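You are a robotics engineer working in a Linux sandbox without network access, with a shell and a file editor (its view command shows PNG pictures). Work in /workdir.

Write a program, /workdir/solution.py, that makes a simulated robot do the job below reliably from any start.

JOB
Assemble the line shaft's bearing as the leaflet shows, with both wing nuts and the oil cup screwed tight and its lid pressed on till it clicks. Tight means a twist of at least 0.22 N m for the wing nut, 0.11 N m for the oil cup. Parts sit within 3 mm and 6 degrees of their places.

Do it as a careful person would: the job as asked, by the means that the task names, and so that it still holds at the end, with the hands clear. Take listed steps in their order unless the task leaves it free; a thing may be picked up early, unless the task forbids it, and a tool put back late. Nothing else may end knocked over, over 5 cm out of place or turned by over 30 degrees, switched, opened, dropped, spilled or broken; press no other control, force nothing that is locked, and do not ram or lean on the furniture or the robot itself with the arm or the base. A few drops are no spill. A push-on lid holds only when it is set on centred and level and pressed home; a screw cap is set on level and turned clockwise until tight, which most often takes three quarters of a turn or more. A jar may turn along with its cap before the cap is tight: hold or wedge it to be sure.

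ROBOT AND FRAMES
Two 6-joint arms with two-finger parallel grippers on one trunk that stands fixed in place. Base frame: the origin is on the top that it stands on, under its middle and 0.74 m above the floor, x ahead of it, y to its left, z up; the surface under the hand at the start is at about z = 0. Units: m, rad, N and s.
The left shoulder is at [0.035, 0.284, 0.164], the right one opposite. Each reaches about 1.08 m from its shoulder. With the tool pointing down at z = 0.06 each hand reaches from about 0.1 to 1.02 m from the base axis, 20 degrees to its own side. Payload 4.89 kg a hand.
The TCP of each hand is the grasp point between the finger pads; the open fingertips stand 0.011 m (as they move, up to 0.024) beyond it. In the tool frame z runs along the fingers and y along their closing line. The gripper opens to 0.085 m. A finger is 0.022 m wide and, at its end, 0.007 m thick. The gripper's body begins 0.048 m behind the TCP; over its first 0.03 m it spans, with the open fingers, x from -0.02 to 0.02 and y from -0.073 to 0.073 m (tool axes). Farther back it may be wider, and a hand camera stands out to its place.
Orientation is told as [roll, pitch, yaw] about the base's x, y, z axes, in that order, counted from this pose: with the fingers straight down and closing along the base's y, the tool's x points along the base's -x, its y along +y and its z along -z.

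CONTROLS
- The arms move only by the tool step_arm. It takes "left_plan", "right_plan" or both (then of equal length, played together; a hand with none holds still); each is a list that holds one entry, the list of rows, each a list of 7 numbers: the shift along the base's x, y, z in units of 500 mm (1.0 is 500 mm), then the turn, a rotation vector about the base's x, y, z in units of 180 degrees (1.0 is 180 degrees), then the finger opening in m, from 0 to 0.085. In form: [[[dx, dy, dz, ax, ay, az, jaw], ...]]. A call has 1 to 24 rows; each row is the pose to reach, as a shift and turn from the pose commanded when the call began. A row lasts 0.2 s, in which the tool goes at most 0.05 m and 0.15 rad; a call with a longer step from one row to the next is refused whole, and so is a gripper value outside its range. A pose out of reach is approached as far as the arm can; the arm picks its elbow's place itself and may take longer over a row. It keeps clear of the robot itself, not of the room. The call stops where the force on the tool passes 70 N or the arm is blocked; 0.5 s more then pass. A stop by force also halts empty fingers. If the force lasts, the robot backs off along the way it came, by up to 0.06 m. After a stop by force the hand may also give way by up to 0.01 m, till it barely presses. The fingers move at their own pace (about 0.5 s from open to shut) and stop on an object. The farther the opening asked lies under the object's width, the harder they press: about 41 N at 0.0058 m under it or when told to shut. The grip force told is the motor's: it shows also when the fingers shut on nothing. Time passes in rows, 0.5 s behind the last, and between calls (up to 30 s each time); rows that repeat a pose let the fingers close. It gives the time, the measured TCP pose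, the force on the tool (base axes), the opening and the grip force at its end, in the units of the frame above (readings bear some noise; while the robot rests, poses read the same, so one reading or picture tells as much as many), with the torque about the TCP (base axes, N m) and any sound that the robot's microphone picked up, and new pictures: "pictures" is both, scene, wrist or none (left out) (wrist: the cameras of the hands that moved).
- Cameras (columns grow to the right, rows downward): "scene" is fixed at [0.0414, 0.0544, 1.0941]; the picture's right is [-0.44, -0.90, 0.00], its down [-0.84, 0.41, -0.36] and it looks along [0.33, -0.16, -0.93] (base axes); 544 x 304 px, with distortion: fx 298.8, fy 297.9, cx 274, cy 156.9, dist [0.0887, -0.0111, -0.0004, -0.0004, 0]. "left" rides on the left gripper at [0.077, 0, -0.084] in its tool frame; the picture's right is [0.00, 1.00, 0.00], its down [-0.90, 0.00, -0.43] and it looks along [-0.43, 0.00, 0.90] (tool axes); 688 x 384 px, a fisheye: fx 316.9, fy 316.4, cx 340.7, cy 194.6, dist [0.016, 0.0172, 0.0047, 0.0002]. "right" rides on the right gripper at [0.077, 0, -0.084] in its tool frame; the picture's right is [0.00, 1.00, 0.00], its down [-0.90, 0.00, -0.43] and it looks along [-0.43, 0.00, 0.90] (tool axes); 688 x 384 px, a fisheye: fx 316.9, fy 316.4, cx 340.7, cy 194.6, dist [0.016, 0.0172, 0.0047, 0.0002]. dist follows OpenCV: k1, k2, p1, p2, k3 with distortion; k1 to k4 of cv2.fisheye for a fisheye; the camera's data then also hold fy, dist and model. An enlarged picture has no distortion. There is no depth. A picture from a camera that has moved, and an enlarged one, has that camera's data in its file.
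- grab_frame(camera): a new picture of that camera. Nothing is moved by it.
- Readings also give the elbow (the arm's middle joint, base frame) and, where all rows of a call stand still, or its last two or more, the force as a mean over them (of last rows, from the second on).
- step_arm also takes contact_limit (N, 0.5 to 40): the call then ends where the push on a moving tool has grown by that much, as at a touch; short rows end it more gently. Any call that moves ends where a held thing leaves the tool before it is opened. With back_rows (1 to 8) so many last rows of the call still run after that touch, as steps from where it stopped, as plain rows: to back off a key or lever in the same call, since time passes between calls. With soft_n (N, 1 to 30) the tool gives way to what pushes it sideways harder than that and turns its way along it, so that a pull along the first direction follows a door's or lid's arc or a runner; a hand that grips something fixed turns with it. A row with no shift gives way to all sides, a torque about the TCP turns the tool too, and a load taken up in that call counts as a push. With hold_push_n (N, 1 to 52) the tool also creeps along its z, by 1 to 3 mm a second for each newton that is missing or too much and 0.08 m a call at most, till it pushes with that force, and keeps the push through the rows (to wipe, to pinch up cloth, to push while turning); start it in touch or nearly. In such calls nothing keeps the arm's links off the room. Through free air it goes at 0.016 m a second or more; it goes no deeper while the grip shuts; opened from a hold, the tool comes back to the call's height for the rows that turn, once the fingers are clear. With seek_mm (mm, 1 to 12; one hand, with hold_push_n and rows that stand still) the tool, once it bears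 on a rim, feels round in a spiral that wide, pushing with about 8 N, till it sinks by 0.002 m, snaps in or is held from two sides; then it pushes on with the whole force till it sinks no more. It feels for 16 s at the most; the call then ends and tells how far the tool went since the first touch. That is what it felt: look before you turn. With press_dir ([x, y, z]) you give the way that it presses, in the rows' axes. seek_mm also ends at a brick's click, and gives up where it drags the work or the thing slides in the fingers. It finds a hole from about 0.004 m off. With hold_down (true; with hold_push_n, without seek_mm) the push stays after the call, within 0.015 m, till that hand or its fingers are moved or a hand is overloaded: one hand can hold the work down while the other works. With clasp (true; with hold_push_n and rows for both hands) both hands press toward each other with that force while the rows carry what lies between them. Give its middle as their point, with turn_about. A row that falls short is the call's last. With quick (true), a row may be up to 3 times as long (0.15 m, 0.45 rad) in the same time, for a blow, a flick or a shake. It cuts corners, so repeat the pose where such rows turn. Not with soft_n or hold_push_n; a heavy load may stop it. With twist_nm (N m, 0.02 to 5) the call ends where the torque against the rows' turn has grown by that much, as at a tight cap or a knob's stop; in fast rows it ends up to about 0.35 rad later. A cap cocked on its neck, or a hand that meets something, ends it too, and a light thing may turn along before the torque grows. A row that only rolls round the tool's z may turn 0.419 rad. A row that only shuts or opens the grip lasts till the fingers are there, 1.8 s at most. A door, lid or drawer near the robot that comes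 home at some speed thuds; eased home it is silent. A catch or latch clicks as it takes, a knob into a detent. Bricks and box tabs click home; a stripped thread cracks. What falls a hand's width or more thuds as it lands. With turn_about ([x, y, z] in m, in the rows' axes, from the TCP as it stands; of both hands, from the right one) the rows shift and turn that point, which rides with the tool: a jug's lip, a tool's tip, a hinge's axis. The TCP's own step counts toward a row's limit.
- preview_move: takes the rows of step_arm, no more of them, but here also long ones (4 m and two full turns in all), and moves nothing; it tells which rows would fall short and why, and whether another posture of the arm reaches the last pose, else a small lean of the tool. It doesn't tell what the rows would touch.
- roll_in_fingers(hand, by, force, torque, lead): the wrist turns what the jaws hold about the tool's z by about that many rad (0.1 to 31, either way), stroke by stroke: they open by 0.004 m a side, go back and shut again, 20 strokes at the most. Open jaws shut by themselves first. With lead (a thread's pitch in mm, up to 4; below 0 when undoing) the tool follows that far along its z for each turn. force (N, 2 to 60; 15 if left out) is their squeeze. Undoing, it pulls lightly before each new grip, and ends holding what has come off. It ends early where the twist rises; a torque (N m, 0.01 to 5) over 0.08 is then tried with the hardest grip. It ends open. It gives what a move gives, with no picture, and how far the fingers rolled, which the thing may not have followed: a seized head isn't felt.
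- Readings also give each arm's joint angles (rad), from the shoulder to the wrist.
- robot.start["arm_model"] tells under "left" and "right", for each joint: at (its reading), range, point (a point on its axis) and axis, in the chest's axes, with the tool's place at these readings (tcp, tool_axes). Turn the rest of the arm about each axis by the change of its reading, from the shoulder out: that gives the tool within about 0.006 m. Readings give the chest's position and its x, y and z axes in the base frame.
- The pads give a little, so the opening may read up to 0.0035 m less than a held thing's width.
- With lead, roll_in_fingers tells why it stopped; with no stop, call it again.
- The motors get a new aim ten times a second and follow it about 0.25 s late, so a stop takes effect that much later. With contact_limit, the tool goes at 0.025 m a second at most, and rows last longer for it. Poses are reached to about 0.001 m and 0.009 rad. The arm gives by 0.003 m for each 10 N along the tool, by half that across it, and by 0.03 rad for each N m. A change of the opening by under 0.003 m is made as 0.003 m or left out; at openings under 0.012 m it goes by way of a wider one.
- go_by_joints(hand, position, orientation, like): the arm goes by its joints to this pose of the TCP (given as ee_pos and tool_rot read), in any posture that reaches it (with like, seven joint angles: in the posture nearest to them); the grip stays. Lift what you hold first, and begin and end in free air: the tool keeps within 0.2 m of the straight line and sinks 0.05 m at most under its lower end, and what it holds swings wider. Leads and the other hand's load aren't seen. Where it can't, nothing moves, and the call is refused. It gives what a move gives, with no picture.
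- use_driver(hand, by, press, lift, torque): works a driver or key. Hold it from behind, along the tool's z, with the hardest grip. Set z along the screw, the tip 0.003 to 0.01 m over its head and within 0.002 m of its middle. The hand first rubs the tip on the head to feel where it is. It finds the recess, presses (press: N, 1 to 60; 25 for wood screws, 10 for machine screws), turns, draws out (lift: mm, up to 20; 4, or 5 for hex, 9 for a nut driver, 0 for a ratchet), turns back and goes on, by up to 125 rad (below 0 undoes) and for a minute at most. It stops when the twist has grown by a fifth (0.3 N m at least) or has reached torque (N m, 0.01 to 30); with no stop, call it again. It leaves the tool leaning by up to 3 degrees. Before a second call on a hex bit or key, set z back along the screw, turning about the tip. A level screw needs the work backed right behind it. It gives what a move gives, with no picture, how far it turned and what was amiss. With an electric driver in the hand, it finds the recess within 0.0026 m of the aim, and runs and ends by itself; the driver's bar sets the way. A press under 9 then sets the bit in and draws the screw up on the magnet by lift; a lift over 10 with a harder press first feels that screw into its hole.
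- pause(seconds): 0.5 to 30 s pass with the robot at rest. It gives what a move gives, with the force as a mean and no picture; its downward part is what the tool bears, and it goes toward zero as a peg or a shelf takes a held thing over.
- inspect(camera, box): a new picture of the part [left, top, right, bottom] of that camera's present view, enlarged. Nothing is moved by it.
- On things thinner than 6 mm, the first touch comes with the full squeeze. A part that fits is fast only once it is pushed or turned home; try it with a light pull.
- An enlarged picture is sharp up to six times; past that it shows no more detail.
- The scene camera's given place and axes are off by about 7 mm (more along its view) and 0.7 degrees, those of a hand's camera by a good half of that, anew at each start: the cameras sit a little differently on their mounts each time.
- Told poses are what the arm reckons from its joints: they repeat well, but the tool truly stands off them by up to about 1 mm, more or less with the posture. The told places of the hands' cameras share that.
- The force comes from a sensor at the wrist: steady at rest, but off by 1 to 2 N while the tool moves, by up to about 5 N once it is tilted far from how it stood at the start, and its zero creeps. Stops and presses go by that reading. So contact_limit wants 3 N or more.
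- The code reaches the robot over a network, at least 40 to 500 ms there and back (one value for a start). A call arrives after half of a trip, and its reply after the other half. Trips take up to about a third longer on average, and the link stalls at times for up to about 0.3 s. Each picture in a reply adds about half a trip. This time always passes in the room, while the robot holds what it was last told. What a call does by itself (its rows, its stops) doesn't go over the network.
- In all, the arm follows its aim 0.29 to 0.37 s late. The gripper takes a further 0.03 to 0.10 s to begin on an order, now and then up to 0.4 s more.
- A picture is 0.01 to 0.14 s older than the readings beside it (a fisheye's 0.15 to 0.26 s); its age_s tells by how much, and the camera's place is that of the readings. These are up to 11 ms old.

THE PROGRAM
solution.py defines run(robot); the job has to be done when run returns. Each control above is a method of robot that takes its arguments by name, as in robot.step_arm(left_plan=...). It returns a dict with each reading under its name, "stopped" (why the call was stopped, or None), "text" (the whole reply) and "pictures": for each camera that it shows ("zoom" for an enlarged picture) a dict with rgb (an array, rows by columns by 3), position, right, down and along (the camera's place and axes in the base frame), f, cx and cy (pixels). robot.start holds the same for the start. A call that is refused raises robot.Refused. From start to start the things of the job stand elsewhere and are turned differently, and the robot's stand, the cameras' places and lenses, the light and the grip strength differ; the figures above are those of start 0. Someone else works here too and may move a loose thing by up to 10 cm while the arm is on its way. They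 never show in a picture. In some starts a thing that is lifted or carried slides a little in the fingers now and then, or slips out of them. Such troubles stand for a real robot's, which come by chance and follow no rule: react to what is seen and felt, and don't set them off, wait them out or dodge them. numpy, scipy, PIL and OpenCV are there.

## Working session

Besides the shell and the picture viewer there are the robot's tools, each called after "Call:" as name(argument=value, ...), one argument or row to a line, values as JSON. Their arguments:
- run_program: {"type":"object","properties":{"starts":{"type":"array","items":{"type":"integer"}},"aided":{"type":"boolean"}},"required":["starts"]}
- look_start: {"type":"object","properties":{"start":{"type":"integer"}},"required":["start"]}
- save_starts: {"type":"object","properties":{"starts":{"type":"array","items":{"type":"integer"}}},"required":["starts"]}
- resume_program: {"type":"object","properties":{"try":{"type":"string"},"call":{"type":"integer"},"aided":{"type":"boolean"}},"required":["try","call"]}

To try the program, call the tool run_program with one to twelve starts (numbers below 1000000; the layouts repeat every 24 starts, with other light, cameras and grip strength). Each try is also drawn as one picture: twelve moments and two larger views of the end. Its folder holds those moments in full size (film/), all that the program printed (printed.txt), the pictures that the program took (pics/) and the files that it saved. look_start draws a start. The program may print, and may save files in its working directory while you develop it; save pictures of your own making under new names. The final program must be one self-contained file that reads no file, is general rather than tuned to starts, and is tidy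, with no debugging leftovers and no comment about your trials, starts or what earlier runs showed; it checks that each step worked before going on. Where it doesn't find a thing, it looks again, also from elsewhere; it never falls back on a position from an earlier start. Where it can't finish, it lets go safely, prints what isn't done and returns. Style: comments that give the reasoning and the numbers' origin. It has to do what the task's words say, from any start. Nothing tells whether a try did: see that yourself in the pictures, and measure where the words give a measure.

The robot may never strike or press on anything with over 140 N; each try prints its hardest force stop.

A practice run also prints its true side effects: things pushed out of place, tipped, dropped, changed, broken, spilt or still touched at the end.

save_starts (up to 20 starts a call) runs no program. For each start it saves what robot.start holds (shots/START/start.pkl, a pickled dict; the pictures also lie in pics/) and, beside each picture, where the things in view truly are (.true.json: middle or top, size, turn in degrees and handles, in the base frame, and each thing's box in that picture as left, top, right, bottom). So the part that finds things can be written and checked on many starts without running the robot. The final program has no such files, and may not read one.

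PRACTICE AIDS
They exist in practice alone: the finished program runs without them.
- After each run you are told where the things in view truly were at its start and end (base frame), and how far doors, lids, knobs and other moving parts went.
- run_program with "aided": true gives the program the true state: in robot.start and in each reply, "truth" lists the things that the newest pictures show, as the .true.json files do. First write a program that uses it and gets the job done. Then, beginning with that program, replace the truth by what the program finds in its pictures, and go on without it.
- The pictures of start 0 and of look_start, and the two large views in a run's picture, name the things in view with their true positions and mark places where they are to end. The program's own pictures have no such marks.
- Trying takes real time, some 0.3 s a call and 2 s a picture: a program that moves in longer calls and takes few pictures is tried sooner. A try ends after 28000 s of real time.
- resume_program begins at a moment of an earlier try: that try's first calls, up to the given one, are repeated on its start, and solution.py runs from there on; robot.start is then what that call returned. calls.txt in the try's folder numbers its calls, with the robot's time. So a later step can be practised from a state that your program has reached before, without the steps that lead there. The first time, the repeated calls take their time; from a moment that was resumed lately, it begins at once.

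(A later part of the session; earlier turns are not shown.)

```bash
cd /workdir; cat dev/p4_*.py dev/p5_*.py
```

```text
# ------------------------------------------------------- pictures and fitting

class View:
    """An enlarged picture from a hand's camera, with where the hand stood."""

    def __init__(self, picture, arm):
        self.rgb, self.arm = picture['rgb'], arm
        self.f, self.centre = picture['f'], np.array([picture['cx'], picture['cy']])
        self.told = frame(picture['down'], picture['along'], picture['position'])
        self.hands = [(a.tool.copy(), a.width) for a in (arm, arm.other)]
        self.tool = self.hands[0][0]
        self.slopes = {}

    @property
    def T(self):
        return self.told @ self.arm.mount

    @property
    def eye(self):
        return self.T[:3, 3]

    def project(self, points):
        local = apply(inv(self.T), points)
        return self.f * local[..., :2] / np.maximum(local[..., 2:], 1e-3) + self.centre

    def rays(self, pixels):
        local = (np.asarray(pixels, float) - self.centre) / self.f
        return unit(np.concatenate([local, np.ones_like(local[..., :1])], -1)) @ self.T[:3, :3].T

    def ground(self, pixels, height):
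        """Where the pixels' rays meet a level plane."""
        rays = self.rays(pixels)
        return self.eye + rays * (height - self.eye[2]) / np.minimum(rays[..., 2:], -1e-3)

    def shows(self, points):
        """Whether points lie in the picture with neither hand before them."""
        pixels = self.project(points)
        seen = ((pixels > 3) & (pixels < np.array(self.rgb.shape[1::-1]) - 4)).all(-1)
        return seen & ~hands_hide(self.hands, self.eye, points)

    def image(self, level):
        """The picture halved so many times."""
        return cv2.pyrDown(self.image(level - 1)) if level else self.rgb.astype(np.float32)

    def slope(self, level):
        if level not in self.slopes:
            self.slopes[level] = colour_slopes(self.image(level))
        return self.slopes[level]


def hands_hide(hands, eye, points):
    """Whether a finger or palm of the hands (pose, opening) is between eye and points."""
    hidden = np.zeros(points.shape[:-1], bool)
    for tool, jaw in hands:
        own = np.linalg.norm(apply(inv(tool), eye) - LENS[:3, 3]) < 0.02
        for T, half in gripper_boxes(jaw)[:11 if own else None]:
            back = inv(tool @ T)
            start = apply(back, eye)
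            ray = apply(back, points) - start + 1e-12
            a, b = (-np.array(half) - start) / ray, (half - start) / ray
            enter, leave = np.minimum(a, b).max(-1), np.maximum(a, b).min(-1)
            hidden |= (enter < leave) & (enter < 0.995) & (leave > 0)
    return hidden


def colour_slopes(image):
    """Gradients of log brightness and of two log colour ratios. Logarithms make them
    independent of the exposure; the ratios count more because shadows hardly change them."""
    mix = np.array([[1 / 3, 1 / 3, 1 / 3], [2.5, -2.5, 0], [0, 1.5, -1.5]], np.float32)
    logs = cv2.transform(np.log(cv2.GaussianBlur(image, (0, 0), 0.9) + 10), mix)
    return [cv2.Sobel(logs, cv2.CV_32F, *d, scale=1 / 8) for d in ((1, 0), (0, 1))]


def sample(image, pixels):
    pixels = np.asarray(pixels, np.float32)
    return cv2.remap(image, pixels[..., 0], pixels[..., 1], cv2.INTER_LINEAR,
                     borderMode=cv2.BORDER_REPLICATE)


FAINT = 0.035  # a colour gradient, per pixel, between wood grain and a part's edge


class Edges:
    """The edges of a shape that one view should show."""

    def __init__(self, view, shape, T, others=(), most=260):
        self.view = view
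        every = max(1, int(np.count_nonzero(shape.sharp) / (2.2 * most)))
        k, contour = shape.visible(apply(inv(T), view.eye), every)
        world = apply(T, shape.points[k])
        seen = view.shows(world)
        for other in others:
            back = inv(other.T)
            seen[seen] = ~other.shape.hides(apply(back, world[seen]), apply(back, view.eye))
        self.share = seen.mean() if len(k) else 0.0
        self.pixel = np.linalg.norm(apply(T, shape.middle) - view.eye) / view.f  # its size there
        self.index, self.contour = k[seen], contour[seen]
        self.points, self.tangent = shape.points[self.index], shape.tangent[self.index]
        self.weight = shape.length[self.index] * np.where(self.contour, 1.0, 0.6)
        self.weight /= max(self.weight.sum(), 1e-9)

    def search(self, T, reach):
        """Look to both sides of each edge point for the picture's edge. Gives the points, the
        way across them, how far along that the edge lies, and how clear it is (0 to 1)."""
        view = self.view
        points = apply(T, self.points)
        across = unit(np.cross(self.tangent @ T[:3, :3].T, points - view.eye))
        pixels = view.project(points)
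        step = view.project(points + reach * across) - pixels
        size = np.median(np.linalg.norm(step, axis=1))
        level = int(np.clip(np.log2(size / 3.0), 0, 3))
        s = np.linspace(-1, 1, 17)
        where = (pixels[:, None] + s[:, None] * step[:, None]) / 2 ** level
        gx, gy = (sample(g, where) for g in view.slope(level))
        nx, ny = unit(step).T[:, :, None, None]
        normal = np.sum((gx * nx + gy * ny) ** 2, -1)
        total = np.sum(gx * gx + gy * gy, -1)
        strength = np.sqrt(normal)
        clear = (normal / (total + 1e-9)) ** 3 * normal / (normal + FAINT ** 2)
        left, mid, right = strength[:, :-2], strength[:, 1:-1], strength[:, 2:]
        merit = clear[:, 1:-1] * ((mid >= left) & (mid >= right)) * np.exp(-1.5 * s[1:-1] ** 2)
        rows, best = np.arange(len(points)), (merit * mid ** 0.3).argmax(1)
        a, b, c = left[rows, best], mid[rows, best], right[rows, best]
        fine = np.clip((c - a) / (2 * (2 * b - a - c) + 1e-9), -0.5, 0.5)
        return points, across, (s[best + 1] + fine / 8) * reach, merit[rows, best]


def fit(things, views, reaches, others=(), calibrate=False, wobble=0.4 * MM):
    """Move the things till their edges lie on the pictures' edges.

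    Each thing has a shape, a pose T and 'leeway': how far its pose may stray from where it
    began, as three angles and three shifts in its own axes. Every view may be off by about
    'wobble', as the arms' reckoning is. With 'calibrate' the cameras' mounts are fitted too.
    Sets each thing's 'match', the mean clearness of its edges.
    """
    arms = list({v.arm.name: v.arm for v in views}.values()) if calibrate else []
    first_view, first_arm = 6 * len(things), 6 * len(things) + 3 * len(views)
    leeway = np.concatenate([t.leeway for t in things] + [[wobble] * 3] * len(views)
                            + [[0.01] * 3 + [0.005] * 3] * len(arms))
    state = np.zeros(len(leeway))
    state[first_arm:] = [x for a in arms for x in (*rotvec(a.mount[:3, :3]), *a.mount[:3, 3])]
    for n, reach in enumerate(reaches):
        if n % 3 == 0:
            pairs = [(i, j, Edges(v, t.shape, t.T, [o for o in others if o is not t]))
                     for i, t in enumerate(things) for j, v in enumerate(views)]
            pairs = [p for p in pairs if len(p[2].points) >= 12]
        if not pairs:
            break
        rows, offsets, weights, matches = [], [], [], np.zeros((len(things), 2))
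        for i, j, edges in pairs:
            thing, slot = things[i], slice(first_view + 3 * j, first_view + 3 * j + 3)
            wide = max(reach, 2 * edges.pixel)
            points, across, offset, clear = edges.search(shift(state[slot]) @ thing.T, wide)
            row = np.zeros((len(points), len(state)))
            local = across @ thing.T[:3, :3]
            row[:, 6 * i:6 * i + 6] = np.hstack([np.cross(edges.points - thing.shape.middle, local), local])
            row[:, slot] = across
            if calibrate:
                k, T = first_arm + 6 * arms.index(views[j].arm), views[j].T
                local = across @ T[:3, :3]
                row[:, k:k + 6] = -np.hstack([np.cross(apply(inv(T), points), local), local])
            rows.append(row / wide)
            offsets.append(offset / wide)
            # Neighbouring points err alike, so a whole outline counts as 60 readings.
            weights.append(60 * edges.share * edges.weight * clear / 0.3 ** 2)
            matches[i] += edges.share * (edges.weight @ clear), edges.share
        J, r, w = np.concatenate(rows), np.concatenate(offsets), np.concatenate(weights)
        step = np.zeros(len(state))
        for scale in (1.0, 0.4, 0.25):
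            trust = w / (1 + ((r - J @ step) / scale) ** 2)
            step = np.linalg.solve(J.T @ (J * trust[:, None]) + np.diag(leeway ** -2.0),
                                   J.T @ (trust * r) - state / leeway ** 2)
        state += step
        for thing, d, (total, share) in zip(things, step[:first_view].reshape(-1, 6), matches):
            middle = thing.shape.middle
            thing.T = thing.T @ shift(middle + d[3:]) @ spin(d[:3]) @ shift(-middle)
            thing.match, thing.shown = total / max(share, 1e-6), share
        for arm, d in zip(arms, step[first_arm:].reshape(-1, 6)):
            arm.mount = arm.mount @ pose(turn(d[:3]), d[3:])
    return state[first_view:first_arm].reshape(-1, 3)


# ----------------------------------------------------------- room and motion

class Trouble(Exception):
    """A step did not work; the caller may look again and try anew."""


class Thing:
    """Something on the table, with its shape and pose."""

    def __init__(self, kind, T, leeway=None):
        self.kind, self.shape, self.T = kind, shapes()[kind], T
        # No picture tells how a round part is turned about its axis.
        self.leeway = leeway or (0.5, 0.5, 0.5 if self.shape.fold else 1e-4, 0.02, 0.02, 0.02)
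        self.match = self.shown = 0.0

    @property
    def middle(self):
        return apply(self.T, self.shape.middle)

    def distance(self, points):
        return self.shape.distance(apply(inv(self.T), points))


FAR = 0.06  # distances from things are only worked out up to this


def distance_from(things, points, far=FAR):
    """Distance of points from the table top and the things on it."""
    nearest = np.minimum(points[..., 2], far)
    low, high = (bound(points.reshape(-1, 3), 0, initial=start) for bound, start in ((np.min, 9), (np.max, -9)))
    for thing in things:
        if np.linalg.norm(np.clip(thing.middle, low, high) - thing.middle) > thing.shape.radius + far:
            continue
        local = apply(inv(thing.T), points)
        close = ((local > thing.shape.low - far) & (local < thing.shape.high + far)).all(-1)
        if close.any():
            nearest[close] = np.minimum(nearest[close], thing.shape.distance(local[close]))
    return nearest


# The scene camera's pole, as spheres: its foot at the origin, then leaning back.
POLE = np.array([(0, 0, 0.03, 0.05), (0.015, 0, 0.075, 0.045)]
                + [(-0.22 * h, 0, 0.1 + h, 0.028) for h in np.arange(0, 0.7, 0.04)])


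JOINT_COST = np.array([0.5, 0.5, 0.4, 0.25, 0.25, 0.12])  # about metres of travel per radian
BODY_GAP = 0.015
SETTLE = 1.0  # the arm creeps on for about a second after a move, and pictures lag
STAND_OFF = 0.05  # the last stretch to a grasp is made straight, after a look from its start
SPARES = (0.006, 0.003)  # opening to spare at each side of a part: usually, and in a tight spot
RELEASE = 0.003  # and in letting go


class Arm(Kinematics):
    """Moves one arm and keeps its readings."""

    def __init__(self, robot, name, things):
        super().__init__(robot.start, name)
        self.robot, self.name, self.things = robot, name, things
        self.other = None
        self.lens = robot.start['pictures'][name]
        self.mount = np.eye(4)  # where the camera truly sits, from where it is told to be
        self.held = self.grip = None  # the part in the hand, and its pose in the tool frame
        self.span = None  # its width between the pads
        self.jaw = WIDE
        self.rest = pose(DOWN, (0.33, -0.5 * self.side, 0.33))  # out of the other arm's way
        self.read(robot.start)
        self.aim = self.tool  # the pose last commanded; rows count from it

    def read(self, reply):
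        def value(key):
            return np.array(reply[f'{self.name}_{key}'])
        self.tool = pose(Rotation.from_euler('xyz', value('tool_rot')).as_matrix() @ DOWN,
                         value('ee_pos'))
        self.q = np.delete(value('joint angles'), 2)
        self.width = float(value('gripper_width'))
        self.force, self.torque = value('contact_force'), value('torque')
        if self.held:
            self.held.T = self.tool @ self.grip

    def call(self, control, **arguments):
        reply = getattr(self.robot, control)(**arguments)
        self.read(reply)
        self.other.read(reply)
        return reply

    def pause(self, seconds):
        return self.call('pause', seconds=seconds)

    def rows(self, poses):
        poses = np.array(poses)
        turns = rotvec(poses[:, :3, :3] @ self.aim[:3, :3].T) / np.pi
        shifts = (poses[:, :3, 3] - self.aim[:3, 3]) / 0.5
        rows = np.hstack([shifts, turns, np.full((len(poses), 1), self.jaw)])
        return {self.name + '_plan': [rows.tolist()]}

    def follow(self, poses, **options):
        """Play the poses as rows. Gives the last reply."""
        while len(poses):
            # A row tells its turn from the call's start, so a call has to stay under half a turn.
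            turns = np.cumsum([gap(a, b)[1] for a, b in zip([self.aim, *poses], poses[:24])])
            count = np.count_nonzero(turns < 3.0)
            reply = self.call('step_arm', **self.rows(poses[:count]), **options)
            self.aim, poses = poses[count - 1], poses[count:]
            if 'out of reach' in reply['text']:
                reply['stopped'] = reply['stopped'] or 'out of reach'
            if reply['stopped'] or 'hold_push_n' in options:
                self.aim = self.tool
                break
        return reply

    def line(self, T, step=ROW_SHIFT, turning=ROW_TURN, **options):
        """Go straight to a pose, in rows of the given length and turn."""
        distance, turned = gap(self.aim, T)
        count = int(max(1, np.ceil(distance / step), np.ceil(turned / turning)))
        return self.follow(between(self.aim, T, count), **options)

    def set_jaw(self, jaw):
        self.jaw = float(np.clip(jaw, 0, WIDE))
        return self.follow([self.aim] * 2)

    def check_load(self):
        """If the fingers have shut further, the part is gone: it will lie somewhere below."""
        if self.held and self.width < max(0.002, self.span - 0.007):
            part, self.held = self.held, None
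            low = apply(part.T, part.shape.skin)[:, 2].min()
            part.T = shift((0.005 - low) * Z) @ part.T
            raise Trouble(f'the {part.kind} has slipped out')

    def carry(self, T, step=ROW_SHIFT):
        """Go straight to a pose with a part in the hand."""
        reply = self.line(T, step)
        self.check_load()
        if reply['stopped']:
            raise Trouble(f'the {self.name} arm was stopped: {reply["stopped"]}')

    def withdraw(self, by=STAND_OFF):
        self.line(back(self.aim, by), 0.01)

    def let_go(self, spare=RELEASE):
        self.held = None
        self.set_jaw(self.span + 2 * spare)
        self.withdraw()

    def park(self):
        if max(gap(self.aim, self.rest)) > 0.02:
            self.travel(self.rest)

    def clearances(self, q, things=None, other=None):
        """For postures: the gap to the robot itself, of the links to the room, and of the
        hand and its load to the room. 'other' is the other arm's posture, if not the present."""
        things = [t for t in (self.things if things is None else things) if t is not self.held]
        T, spheres = self.spheres(q)
        radii, points = self.RADII, gripper_points(round(self.width, 3))[::6]
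        if self.held:
            middle = apply(self.grip, self.held.shape.middle)
            spheres = np.concatenate([spheres, apply(T, middle)[..., None, :]], -2)
            radii = np.append(radii, self.held.shape.radius)
            points = np.vstack([points, apply(self.grip, self.held.shape.skin[::4])])
        other = self.other.spheres(self.other.q if other is None else other)[1]
        fixed = np.vstack([POLE, np.c_[other, self.RADII + 0.01]])
        apart = np.linalg.norm(spheres[..., 3:, None, :] - fixed[:, :3], axis=-1)
        body = np.minimum((apart - radii[3:, None] - fixed[:, 3]).min((-1, -2)) - 0.025,
                          self.self_clearance(spheres[..., :len(self.RADII), :]))
        room = distance_from(things, spheres[..., 8:41, :], 0.1) - radii[8:41]
        return body, room.min(-1), distance_from(things, apply(T, points)).min(-1)

    def route(self, goal, count=40):
        """Postures from here to the goal's, by the shortest way that keeps its distance.

        The ends may lie close to things; away from them the wanted gap grows to 35 mm, which
        leaves room for a thing that has been moved."""
        ends = np.array([self.q, goal])
        tools = self.joints(ends)[0]
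        at_ends = np.array(self.clearances(ends))
        # Waypoints: the ends drawn back and raised, and postures mixed from these at random.
        random = np.random.default_rng(count)
        near = self.solve(np.concatenate([shift(up * Z) @ back(tools, by) for by in (0, 0.06, 0.13)
                                          for up in (0, 0.04, 0.09, 0.16, 0.25) if by + up]))
        near = np.vstack([ends, near[self.allowed(near)]])
        a, b = random.choice(near, (2, count))
        mixed = a + random.random(a.shape) * (b - a)
        upright = np.array([0, -0.15, 1.65, 1.5, np.pi / 2, 0])
        mixed[:, 1:5] += random.random((count, 1)) ** 2 * (upright - mixed)[:, 1:5]
        mixed += random.normal(0, 0.15, mixed.shape)
        nodes = np.vstack([near, mixed[self.allowed(mixed)]])

        def leg(a, b):
            return np.linspace(a, b, int(np.abs((b - a) * JOINT_COST).max() / 0.015) + 2)

        def free(q):
            away = np.linalg.norm(self.joints(q)[0][:, None, :3, 3] - tools[:, :3, 3], axis=-1)
            wanted = (at_ends[:, None] - 0.003 + 0.2 * away).min(-1)
            wanted = np.minimum(wanted, [[BODY_GAP], [0.035], [0.035]])
            near_end = np.abs(q[:, None] - ends).max(-1).min(-1) < 0.15
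            return (np.array(self.clearances(q)) >= wanted).all(0) & (self.allowed(q) | near_end)

        nodes = np.vstack([ends, nodes[2:][free(nodes[2:])]])
        cost = np.linalg.norm((nodes[:, None] - nodes) * JOINT_COST, axis=-1) + 0.02
        checked = set()
        for _ in range(4 * count):
            before = csgraph.dijkstra(cost, indices=1, return_predecessors=True)[1]
            if before[0] < 0:
                break
            way = [0]
            while way[-1] != 1:
                way.append(before[way[-1]])
            for a, b in zip(way, way[1:]):
                if (a, b) not in checked and not free(leg(nodes[a], nodes[b])).all():
                    cost[a, b] = cost[b, a] = np.inf
                    break
                checked.add((a, b))
            else:
                return np.vstack([leg(nodes[a], nodes[b]) for a, b in zip(way, way[1:])])
        if count < 200:
            return self.route(goal, 200)
        raise Trouble(f'no free way for the {self.name} arm')

    def travel(self, T):
        """Go to a pose through free air."""
        for _ in range(2):
            goal = self.solve(T)
            if np.isnan(goal).any():
                raise Trouble(f'a pose is out of reach of the {self.name} arm')
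            poses = self.joints(self.route(goal))[0]
            poses[0], poses[-1] = self.aim, T
            rows = [self.aim]
            for here, ahead in zip(poses, [*poses[1:], None]):
                if ahead is None or np.max(np.divide(gap(rows[-1], ahead), (ROW_SHIFT, ROW_TURN))) > 1:
                    count = np.max(np.divide(gap(rows[-1], here), (ROW_SHIFT, ROW_TURN)))
                    rows += list(between(rows[-1], here, int(count) + 1))
            reply = self.follow(rows[1:])
            self.check_load()
            if reply['stopped']:
                raise Trouble(f'the {self.name} arm was stopped: {reply["stopped"]}')
            if gap(self.tool, T)[0] < 0.006 and gap(self.tool, T)[1] < 0.04:
                return
            self.pause(1.0)
            self.aim = self.tool
        raise Trouble(f'the {self.name} arm did not arrive')

    def picture(self, point, half):
        """An enlarged picture of so much room to each side of a point."""
        local = apply(inv(self.tool @ LENS @ self.mount), point)
        lens, off_axis = self.lens, angle(local, Z)
        radius = off_axis * np.polyval([*lens['dist'][::-1], 1], off_axis ** 2) * lens['f']
        centre = radius * unit(local[:2]) + (lens['cx'], lens['cy'])
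        size = np.array(lens['rgb'].shape[1::-1])
        # Past six times an enlargement shows no more.
        reach = np.clip(np.arctan2(half, np.linalg.norm(local)) * lens['f'], size[0] / 12, size[1] / 2)
        centre = np.clip(centre, reach, size - reach)
        corners = np.rint(np.r_[centre - reach, centre + reach]).astype(int).tolist()
        return View(self.robot.inspect(camera=self.name, box=corners)['pictures']['zoom'], self)

    def viewpoints(self, point, distance, slants, rolls=12):
        """Tool poses whose camera looks at the point from these slants off the vertical, with
        the point well clear of the fingers; and their postures."""
        sights = np.array([np.sin(s) * heading(a) - np.cos(s) * Z for s in slants
                           for a in circle(12 if s else 1)])
        cameras = frame(heading(circle(rolls))[:, None], sights, point - distance * sights)
        tools = (cameras @ spin(-0.2 * X) @ inv(LENS)).reshape(-1, 4, 4)
        q = self.solve(tools)
        valid = ~np.isnan(q).any(1)
        return tools[valid], q[valid]

    def look(self, point, half, distance=0.22, slants=(0, 0.3, 0.55), cost=None):
        """Move the camera to a handy place and take an enlarged picture of a point.
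        'cost' rates tool poses beside the length of the way to them."""
        tools, q = self.viewpoints(point, distance, slants)
        rating = np.linalg.norm((q - self.q) * JOINT_COST, axis=1) + (cost(tools) if cost else 0)
        order = np.argsort(rating)
        for batch in np.array_split(order, len(order) // 20 + 1):
            body, links, hand = self.clearances(q[batch])
            for k in batch[(body > BODY_GAP + 0.005) & (links > 0.035) & (hand > 0.03)]:
                if self.in_sight(q[k], point):
                    self.travel(tools[k])
                    self.pause(SETTLE)
                    return self.picture(point, half)
        raise Trouble(f'the {self.name} camera finds no place to look from')

    def in_sight(self, q, point):
        """Whether no arm and no tall thing stands between the camera and the point."""
        T, spheres = self.spheres(q)
        sight = np.linspace(apply(T, LENS[:3, 3]), point, 14)[2:-2]
        links = np.vstack([spheres[:32], self.other.spheres(self.other.q)[1][:41]])
        radii = np.r_[self.RADII[:32], self.RADII[:41]]
        tall = [t for t in self.things if t.shape.radius > 0.1 and t.distance(np.array([point])) > 0.01]
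        return ((np.linalg.norm(sight[:, None] - links, axis=-1) - radii).min() > 0.015
                and distance_from(tall, sight).min() > 0.006)
```

```bash
cd /workdir; cat dev/p6_*.py dev/p7_*.py
```

```text
# ------------------------------------------------------------ finding things

BINS = 8  # edge directions told apart in the search
UNSEEN = 0.35  # what an edge counts for where a view can't tell


def plan_view(view, corner, cell, size, height, others=()):
    """The picture thrown on a level plane, rows along x and columns along y; and the part of
    it that is not hidden."""
    fine = np.linalg.norm(view.eye - (*corner + cell * np.array(size) / 2, height)) / view.f
    level = int(np.clip(np.log2(cell / fine) + 0.3, 0, 3))
    i, j = np.meshgrid(np.arange(size[0]), np.arange(size[1]), indexing='ij')
    points = np.stack([corner[0] + cell * i, corner[1] + cell * j, height + 0 * i], -1)
    image = sample(view.image(level), view.project(points) / 2 ** level)
    sparse = points[2::5, 2::5]
    seen = view.shows(sparse)
    for other in others:
        back = inv(other.T)
        seen[seen] = ~other.shape.hides(apply(back, sparse[seen]), apply(back, view.eye))
    return image, cv2.resize(seen.astype(np.uint8), size[::-1], interpolation=cv2.INTER_NEAREST) > 0


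def edge_maps(view, corner, cell, size, height, others):
    """For each direction, how clear an edge across it lies near each cell of a level plane."""
    image, seen = plan_view(view, corner, cell / 2, (2 * size, 2 * size), height, others)
    gx, gy = colour_slopes(image)
    xx, xy, yy = ((a * b).sum(-1) for a, b in ((gx, gx), (gx, gy), (gy, gy)))
    strength = np.sqrt(xx + yy)
    maps = []
    for a in circle(2 * BINS)[:BINS]:
        c, s = np.float32(np.cos(a)), np.float32(np.sin(a))
        normal = s * s * xx + 2 * s * c * xy + c * c * yy
        sides = [cv2.warpAffine(strength, np.float32([[1, 0, k * s], [0, 1, k * c]]), strength.shape)
                 for k in (-1, 1)]
        clear = (normal / (xx + yy + 1e-9)) ** 4 * normal / (normal + FAINT ** 2)
        clear *= strength >= np.maximum(*sides)
        # The poses tried are some way apart, so an edge also counts, for less, further off.
        clear = np.max([share * cv2.dilate(clear, cv2.getStructuringElement(cv2.MORPH_ELLIPSE, (k, k)))
                        for share, k in ((1.0, 3), (0.8, 5), (0.45, 7))], 0)
        maps.append(np.where(seen, clear, UNSEEN)[::2, ::2])
    return np.uint8(255 * np.array(maps))


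@functools.cache
def attitudes(kind):
    """The rotations in which a thing may lie, and the height of its middle over its foot."""
    shape = shapes()[kind]
    if shape.radius > 0.1:
        R = turn(circle(90)[:90 // shape.fold, None] * Z)
    else:
        up = np.vstack([sphere(330), Z, -Z])  # the room's z in the part's frame, 11 degrees apart
        around = np.arctan2(up[:, 1], up[:, 0]) % (2 * np.pi)
        up = up[around < 2 * np.pi / shape.fold] if shape.fold else (
            heading(np.linspace(-0.5, 0.5, 21) * np.pi)[:, [0, 2, 1]])
        up = up[up[:, 2] > -0.01] if shape.flips else up
        tilts = np.swapaxes(frame(Y + 0.01 * X, up)[:, :3, :3], 1, 2)
        R = (turn(circle(36)[:, None] * Z)[:, None] @ tilts).reshape(-1, 3, 3)
    height = -(R[:, 2] @ (shape.skin - shape.middle).T).min(1)
    lying = height < height.min() + 0.02  # nothing long stays standing on end
    return R[lying], height[lying]


def search(kind, views, around, span, others=(), floor=0.005, count=8):
    """Rough poses of a thing with its middle within 'span' of a place, the likeliest first.

    Its edges, in every attitude, are slid over the pictures' edges. Its foot is taken to be
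    within 5 mm of 'floor', which covers both the table and the boards on it."""
    shape = shapes()[kind]
    R, height = attitudes(kind)
    cell = max(shape.radius / 24, 0.9 * MM)
    level = floor + np.median(height + R[:, 2] @ (shape.points.mean(0) - shape.middle))
    rises = (-0.005, 0.0, 0.005)
    slants = [(around[:2] - v.eye[:2]) / (v.eye[2] - level) for v in views]
    inner, spare = int(span / cell) + 1, int(np.abs(slants).max() * rises[-1] / cell) + 1
    reach = inner + spare
    size = 2 * (reach + int(1.5 * shape.radius / cell))
    corner = around[:2] - cell * size / 2
    middles = np.c_[np.tile(around[:2], (len(R), 1)), floor + height]
    totals = np.zeros((len(rises), len(R), 2 * inner + 1, 2 * inner + 1), np.float32)
    for view, slant in zip(views, slants):
        windows = np.lib.stride_tricks.sliding_window_view(
            edge_maps(view, corner, cell, size, level, others), (2 * reach + 1,) * 2, (1, 2))
        sights = (np.einsum('nij,ni->nj', R, view.eye - middles) @ shape.SIGHTS.T).argmax(1)
        k, length = (np.array(a) for a in zip(*map(shape.sketch, sights)))
        rays = (shape.points[k] - shape.middle) @ R.transpose(0, 2, 1) + middles[:, None] - view.eye
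        across = np.cross(shape.tangent[k] @ R.transpose(0, 2, 1), rays)
        bins = np.rint(np.arctan2(across[..., 1], across[..., 0]) * BINS / np.pi).astype(int) % BINS
        spots = view.eye[:2] + rays[..., :2] * (level - view.eye[2]) / rays[..., 2:]
        cells = np.clip(np.rint((spots - corner) / cell).astype(int) - reach, 0, size - 2 * reach - 1)
        sums = np.zeros((len(R), 2 * reach + 1, 2 * reach + 1), np.uint16)
        for n in range(k.shape[1]):
            sums += windows[bins[:, n], cells[:, n, 0], cells[:, n, 1]]
        # Of two equally clear outlines the longer one explains more.
        score = (sums / np.float32(255 * k.shape[1]) - UNSEEN) * np.float32(length ** 0.5)[:, None, None]
        for total, rise in zip(totals, rises):
            i, j = spare + np.rint(slant * rise / cell).astype(int)
            total += score[:, i:i + 2 * inner + 1, j:j + 2 * inner + 1]
    flat = totals.transpose(1, 0, 2, 3).reshape(len(R), -1)
    order = np.argsort(-flat.max(1))[:400]
    rise, i, j = np.unravel_index(flat[order].argmax(1), totals[:, 0].shape)
    middles = middles[order] + np.c_[(i - inner) * cell, (j - inner) * cell, np.take(rises, rise)]
    poses, found = pose(R[order], middles) @ shift(-shape.middle), []
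    while len(poses) and len(found) < count:
        found.append(poses[0])
        poses = poses[shape.apart(poses[0], poses) > 0.35 * shape.radius]
    return found


def locate(kind, views, around, span, others=(), floor=0.005, count=8):
    """The thing near a place, as the views show it best."""
    cell = max(shapes()[kind].radius / 24, 0.9 * MM)
    things = [Thing(kind, T) for T in search(kind, views, around, span, others, floor, count)]
    for thing in things:
        fit([thing], views, [3 * cell, 2.5 * cell, 2 * cell, 1.5 * cell, 1.5 * MM, 1.2 * MM], others)
    best = max(things, key=lambda t: t.match)
    fit([best], views, [1.2 * MM, 0.9 * MM, 0.9 * MM], others)
    return best


# Typical colours, as log(red / green) and log(green / blue).
HUES = {'gold': (0.45, 1.15), 'copper': (0.85, 0.85), 'steel': (0.17, 0.22), 'boxwood': (0.2, 0.53),
        'green': (-0.17, 0.4), 'table': (0.41, 0.73), 'board': (0.03, 0.31)}
MADE_OF = {'brass': 'gold', 'shaft': 'steel', 'spacer': 'boxwood', 'yoke': 'green', 'nut': 'gold',
           'cup': 'gold', 'lid': 'copper'}


def hue(rgb):
    return -np.diff(np.log(rgb + 6.0), axis=-1)


def clues(views, known, height=0.016):
    """Places where the views show edges of many directions that no known thing explains, the
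    plainest first; each with how much of each colour lies there."""
    corner, cell, size = np.array([0.0, -0.66]), 1.5 * MM, (470, 880)
    tall = [t for t in known if t.kind == 'leaflet']
    total, weight = np.zeros(size + (1 + len(HUES),), np.float32), np.zeros(size, np.float32)
    for view in views:
        image, seen = plan_view(view, corner, cell, size, height, tall)
        seen = cv2.erode(seen.astype(np.float32), np.ones((7, 7)))
        explained = np.zeros(size, np.uint8)
        for thing in known:
            pixels = view.project(apply(thing.T, Edges(view, thing.shape, thing.T, most=9999).points))
            for i, j in np.rint((view.ground(pixels, height)[:, :2] - corner) / cell).astype(int).tolist():
                cv2.circle(explained, (j, i), 3, 1, -1)
        gx, gy = colour_slopes(image)
        xx, xy, yy = ((a * b).sum(-1) for a, b in ((gx, gx), (gx, gy), (gy, gy)))
        scale = seen * (1 - explained) / (xx + yy + (2 * FAINT) ** 2)
        edgy = (xx + yy) * scale
        xx, xy, yy = (cv2.GaussianBlur(m * scale, (0, 0), 6) for m in (xx, xy, yy))
        cornered = (xx + yy) / 2 - np.hypot((xx - yy) / 2, xy)
        nearest = np.square(hue(image)[..., None, :] - np.float32(list(HUES.values()))).sum(-1).argmin(-1)
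        colours = cv2.GaussianBlur(np.eye(len(HUES), dtype=np.float32)[nearest] * edgy[..., None], (0, 0), 9)
        trust = cv2.GaussianBlur(seen, (0, 0), 6) ** 2
        total += np.dstack([cornered, colours]) * trust[..., None]
        weight += trust
    total /= weight[..., None] + 0.3
    peaks = np.argwhere((total[..., 0] == ndimage.maximum_filter(total[..., 0], 17)) & (total[..., 0] > 0.06))
    return [(np.r_[corner + cell * p, height], dict(zip(HUES, total[(*p,)][0] * total[(*p,)][1:])))
            for p in peaks]


def colour_fits(thing, views):
    """How well the colour within the thing's outline suits what it is made of, 0 to 1."""
    shape = thing.shape
    inner = shape.low + np.random.default_rng(0).random((1500, 3)) * (shape.high - shape.low)
    inner = apply(thing.T, inner[shape.distance(inner) < -MM])
    hues = [hue(sample(v.rgb, v.project(inner)[None])[0])[v.shows(inner)] for v in views]
    if not sum(map(len, hues)):
        return 0.0
    off = np.median(np.concatenate(hues), 0) - HUES[MADE_OF[thing.kind]]
    return np.exp(-np.sum(np.square(off / (0.4, 0.6))))


def nearest_views(views, point, count):
    showing = [v for v in views if v.shows(point + 0.012 * np.array([X, -X, Y, -Y])).mean() > 0.7]
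    return sorted(showing, key=lambda v: np.linalg.norm(v.eye - point) ** 2 / (v.eye - point)[2])[:count]


def identify(views, known, wanted, places):
    """The wanted kinds of part among the clues. Clues of a fitting colour are tried first."""
    tries = sorted(((amounts[colour], colour, tuple(place)) for place, amounts in places
                    for colour in {MADE_OF[kind] for kind in wanted}), reverse=True)
    found, chosen, tried = [], [], collections.Counter()
    for _, colour, place in tries:
        place, sure = np.array(place), [t for t in chosen if t.merit > SURE]
        missing = collections.Counter(wanted) - collections.Counter(t.kind for t in sure)
        kinds = [kind for kind in missing if MADE_OF[kind] == colour]
        near = nearest_views(views, place, 3)
        if (not kinds or len(near) < 2 or tried[colour] > 6 + 2 * len(kinds)
                or any(np.linalg.norm(t.middle - place) < t.shape.radius
                       and t.distance(place + np.outer([-0.008, 0, 0.008], Z)).min() < 0.007 for t in sure)):
            continue
        tried[colour] += 1
        for kind in [kind for kind in set(wanted) if MADE_OF[kind] == colour]:
            thing = locate(kind, near, place, 0.005 + 0.65 * shapes()[kind].radius, known, count=4)
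            thing.merit = thing.match * colour_fits(thing, near) ** 0.5
            found.append(thing)
        chosen = []
        for thing in sorted(found, key=lambda t: (0.3 - t.merit) * t.shape.radius ** 0.5):
            if (thing.merit > DOUBTFUL and [t.kind for t in chosen].count(thing.kind) < wanted.count(thing.kind)
                    and not any(overlap(thing, t) for t in chosen + known)):
                chosen.append(thing)
    return chosen


def overlap(a, b):
    return min(a.distance(apply(b.T, b.shape.skin)).min(), b.distance(apply(a.T, a.shape.skin)).min()) < -0.004 or (
        np.linalg.norm(a.middle - b.middle) < 0.012)


SURE, DOUBTFUL = 0.52, 0.38


# ----------------------------------------------------------- choosing a grasp

def stretch(a, b):
    """Points on a line in a part's x-z plane, in mm."""
    return np.linspace((a[0], 0, a[1]), (b[0], 0, b[1]), 9) * MM


def cross_patch(half, low, high):
    return np.vstack([stretch((-half, (low + high) / 2), (half, (low + high) / 2)), stretch((0, low), (0, high))])


# Where the pads can take each part: the directions of closing (degrees round its z axis from
# its y axis), the width there in mm, and the patch that should lie between the pads.
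PINCHES = {
    'brass': [([0], 51.8, cross_patch(7, -23, -14)), ([90], 38, cross_patch(8, -7, -1))],
    'shaft': [([0], 25, stretch((0, -9), (0, 9)))],
    'spacer': [([0], 26, stretch((0, 1), (0, 11)))],
    'yoke': [(range(0, 180, 45), 27, stretch((0, 24), (0, 38))), ([0], 39.4, cross_patch(9, 10, 20))],
    'nut': [([0], 18.5, stretch((0, 3), (0, 11))), ([90], 43.8, stretch((0, 12.5), (0, 21)))],
    'cup': [(range(0, 60, 15), 29.8, stretch((0, 19), (0, 37)))],
    'lid': [([0], 14, stretch((0, 13), (0, 20))), ([0], 32, stretch((0, 6.5), (0, 8.5)))],
}
PAD_HALF = 0.011


class Grasps:
    """The ways to hold a kind of part. tools[twin, way, variant] is the tool's pose in the
    part's frame: a way is a pinch and a slant of the fingers, and its variants differ in
    where on the pads the part lies."""

    def __init__(self, kind):
        shape = shapes()[kind]
        beyond, aside = (a.ravel() * MM for a in np.meshgrid(np.arange(0, 12.1, 1.5), [0, -4, 4, -7, 7]))
        tools, widths, costs, axial = [], [], [], []
        for directions, width, patch in PINCHES[kind]:
            width, middle = width * MM, patch.mean(0)
            for direction, slant in itertools.product(np.radians(directions), circle(24)):
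                facing = spin(direction * Z) @ shift(middle) @ spin(slant * Y) @ pose(DOWN)
                T = facing @ shift(np.c_[aside, 0 * aside, beyond - fingertip(width)])
                on_pad = apply(inv(T) @ spin(direction * Z), patch)
                inside = np.minimum(fingertip(width) - on_pad[..., 2], PAD_HALF + MM - np.abs(on_pad[..., 0]))
                cover = np.clip((inside - MM) / (3 * MM), 0, 1).mean(1)
                # Only the pads may touch the part, and only where they are meant to.
                skin = apply(inv(T), shape.skin)
                free = ((gripper_distance(width, skin, skip=4).min(1) > 2 * MM)
                        & (shape.distance(apply(T, pad_points(width, 7))).min(1) > -1.1 * MM)
                        & (shape.distance(apply(T, pad_points(width + 2 * RELEASE, 7))).min(1) > 1.5 * MM))
                cost = np.where(free & (cover > 0.35), 2 * (1 - cover) + 30 * np.abs(aside) + 10 * beyond, np.inf)
                if np.isfinite(cost).any():
                    tools.append(T), widths.append(width), costs.append(cost)
                    axial.append((slant == 0) & (aside == 0) & (width == PINCHES[kind][0][1] * MM))
        self.tools = shape.twins()[:, None, None] @ np.array(tools)
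        self.width, self.cost, self.axial = np.array(widths), np.array(costs), np.array(axial)


grasps = functools.cache(Grasps)


@functools.cache
def pad_points(jaw, across=3):
    """Points on the ends of the two pads."""
    x, y, z = np.meshgrid(np.linspace(-PAD_HALF, PAD_HALF, across), [0, 0.007], np.linspace(0, 0.02, across))
    one = np.c_[x.ravel(), y.ravel() + jaw / 2, fingertip(jaw) - z.ravel()]
    return np.vstack([one, one * (1, -1, 1)])


def hand_gap(tool, jaw, things):
    """The least distance of the hand from the table and the things."""
    least = distance_from(things, apply(tool, gripper_points(jaw)), 0.01).min()
    for thing in things:
        if thing.distance(tool[:3, 3]) < 0.15:
            least = min(least, gripper_distance(jaw, apply(inv(tool) @ thing.T, thing.shape.skin)).min())
    return least


def tightness(room):
    """The cost of passing so close to something. The arm's own error is about 1 mm."""
    return np.where(room > 0.4 * MM, np.maximum(0, 1 - room / (4 * MM)) ** 2, np.inf)


def rate_roughly(arm, kind, T, things, spare):
    """The cost of every grasp on a part at this pose, by reach, slant and room for the pads."""
    table = grasps(kind)
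    tools = T @ table.tools
    tilt = angle(tools[:, :, 0, :3, 2], -Z)
    cost = np.where((tilt < 1.25)[..., None], table.cost + 1.2 * tilt[..., None] ** 2, np.inf)
    q = arm.solve(tools[:, :, 0])
    with np.errstate(invalid='ignore'):
        body = np.nan_to_num(arm.self_clearance(arm.spheres(q)[1]), nan=-1)
    cost += np.where(body > -0.01, 40 * np.maximum(0, 0.025 - body), np.inf)[..., None]
    for width in set(table.width):
        k = np.isfinite(cost) & (table.width == width)[:, None]
        if k.any():
            points = np.vstack([pad_points(width), pad_points(width + 2 * spare)])
            cost[k] += tightness(distance_from(things, apply(tools[k], points), 0.005).min(1))
    return cost


def rate_closely(arm, tool, width, spare, things, part):
    """The cost of coming in along the fingers with so much spare opening a side, and shutting."""
    way = np.array([back(tool, by) for by in (0, 0.012, 0.025, STAND_OFF)])
    q = arm.solve(way)
    if np.isnan(q).any():
        return np.inf
    body, links, _ = arm.clearances(q, things, arm.other.solve(arm.other.rest))
    if body.min() < -0.01 or links.min() < 0.008:
        return np.inf
    jaw = min(WIDE, width + 2 * spare)
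    room = min([hand_gap(tool, width, things)] + [hand_gap(T, jaw, things + [part] * bool(part)) for T in way])
    return float(tightness(room)) + 40 * max(0, 0.025 - body.min())


Pick = collections.namedtuple('Pick', 'cost arm grasp width spare')


def best_ways(cost, count):
    """Indices of the cheapest grasps, one variant of each way."""
    variant, least = cost.argmin(-1), cost.min(-1)
    order = np.argsort(least, axis=None)[:count]
    return [(t, w, variant[t, w]) for t, w in zip(*np.unravel_index(order, least.shape)) if np.isfinite(least[t, w])]


def shunning(tools, failed):
    """The cost of coming as a try did that failed."""
    return sum(1.5 * np.exp(-np.square(tools - tool)[..., :3, :3].sum((-1, -2)) / 0.3) for tool in failed)


def checked(arm, part, things, candidates, count):
    """The first few of the candidates (cost, grasp, width) that the whole arm has room for."""
    found = []
    for cost, grasp, width in candidates:
        extra, spare = min((rate_closely(arm, part.T @ grasp, width, s, things, part), s) for s in SPARES)
        if np.isfinite(extra):
            found.append(Pick(cost + extra, arm, grasp, width, spare))
        if len(found) == count:
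            break
    return sorted(found, key=lambda pick: pick.cost)


def picks(arm, part, things, failed, later, count):
    """The best ways for an arm to pick a part up; 'later' is what each will cost afterwards."""
    table = grasps(part.kind)
    cost = rate_roughly(arm, part.kind, part.T, things, SPARES[1]) + later
    cost += shunning(part.T @ table.tools, failed)
    return checked(arm, part, things, [(cost[k], table.tools[k], table.width[k[1]])
                                       for k in best_ways(cost, 150)], count)


def rough_picks(arm, part, things, failed):
    """Any pinches that will lift a part out of a tight spot, worked out from its shape: the
    pads must meet it at two opposite places that lie well within their faces."""
    points = apply(part.T, part.shape.points[::1 + len(part.shape.points) // 900]) - part.middle
    downs = [np.sin(s) * heading(a) - np.cos(s) * Z for s in (0, 0.25, 0.5) for a in circle(8 if s else 1)]
    aside, deep = (a.reshape(-1, 1) * MM for a in np.meshgrid(np.arange(-12, 13, 3), np.arange(4, 24)))
    found = []
    for T in frame(heading(circle(24))[:, None], downs, part.middle).reshape(-1, 4, 4):
        x, y, z = (points @ T[:3, :3]).T
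        tip = z.min() + deep
        within = np.minimum(PAD_HALF - np.abs(x - aside), tip - z)
        spots, reach, inset = [], [], []
        for side in (-y, y):
            out = np.where(within > 0, side, -1)
            touching = out > out.max(1, keepdims=True) - 0.4 * MM
            spots.append(touching @ np.c_[x, z] / touching.sum(1, keepdims=True))
            reach.append(out.max(1))
            inset.append(np.where(touching, within, 0).max(1))
        width, inset = np.round(sum(reach), 3), np.minimum(*inset)
        skew = np.linalg.norm(spots[0] - spots[1], axis=1) / np.maximum(width, MM)
        good = (inset > 1.5 * MM) & (skew < 0.3) & (width > 0.004) & (width < 0.07)
        cost = 4 * skew + 20 * np.abs(sum(spots)[:, 0]) + 2 * tightness(inset) + angle(T[:3, 2], -Z) ** 2
        for k in np.flatnonzero(good)[np.argsort(cost[good])]:
            tool = T @ shift([aside[k, 0], (reach[1][k] - reach[0][k]) / 2, tip[k, 0] - fingertip(width[k])])
            pads = np.vstack([pad_points(width[k]), pad_points(width[k] + 2 * SPARES[1])])
            extra = tightness(distance_from(things, apply(tool, pads), 0.005).min())
            if np.isfinite(extra):
                found.append((cost[k] + extra + shunning(tool, failed), inv(part.T) @ tool, width[k]))
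                break
    return checked(arm, part, things, sorted(found, key=lambda f: f[0])[:100], 5)


def hands_apart(giver, taker):
    """The least gap between two hands on one part, while one comes in and the other leaves."""
    least = np.inf
    for a, b in ((giver, taker), (taker, giver)):
        points = np.vstack([gripper_points(a.width + 2 * SPARES[1]) - by * Z for by in (0, 0.02)]
                           + [gripper_points(a.width)])
        least = min(least, gripper_distance(b.width, apply(inv(b.grasp) @ a.grasp, points[::2])).min())
    return least


def meeting(giver, taker, part, things):
    """The cost of the best pose in the air for a part to change hands in, and that pose. It is
    kept low, so that the part would not fall far."""
    line = unit(giver.grasp[:3, 2] - taker.grasp[:3, 2])
    own = frame(taker.grasp[:3, 0] + 0.1 * taker.grasp[:3, 1], line, part.shape.middle)
    towards = -np.sign(giver.arm.base[1])
    lines = unit([(x, towards, z) for x in (-0.6, 0, 0.6) for z in (-0.4, 0, 0.4)])
    places = np.array(list(itertools.product((0.28, 0.36, 0.44), (-0.2, -0.1, 0, 0.1, 0.2), (0.14, 0.19, 0.26))))
    poses = shift(places)[:, None, None] @ frame(X, lines)[:, None] @ spin(circle(12)[:, None] * Z) @ inv(own)
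    poses = poses.reshape(-1, 4, 4)
    q = [pick.arm.solve(back(poses @ pick.grasp, by)) for pick in (giver, taker) for by in (0, PARTING)]
    valid = ~np.isnan(q).any((0, 2))
    poses, q = poses[valid], np.array(q)[:, valid]
    cost = 4 * poses[:, 2, 3] + sum(0.5 * (a[:, 4] - np.pi / 2) ** 2 + 0.05 * np.abs(a[:, 5]) for a in q[::2])
    order = np.argsort(cost)[:900]
    for batch in np.array_split(order, len(order) // 30 + 1):
        good = np.ones(len(batch), bool)
        for pick, postures in zip((giver, giver, taker, taker), q[:, batch]):
            if good.any():
                body, links, hand = pick.arm.clearances(postures[good], things, pick.arm.other.solve(pick.arm.other.rest))
                good[good] = (body > 0.02) & (links > 0.035) & (hand > 0.035)
        a, b = (pick.arm.spheres(postures[batch])[1] for pick, postures in zip((giver, taker), q[::2]))
        apart = np.linalg.norm(a[:, :, None] - b[:, None], axis=-1) - Arm.RADII[:, None] - Arm.RADII
        apart[:, 36:, 36:] = np.inf  # the hands themselves are checked by their boxes
        for k in batch[good & (apart.min((1, 2)) > 0.04)]:
            return cost[k], poses[k]
    return np.inf, None


PARTING = 0.07  # how far a hand stands back from a part in the other hand
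```

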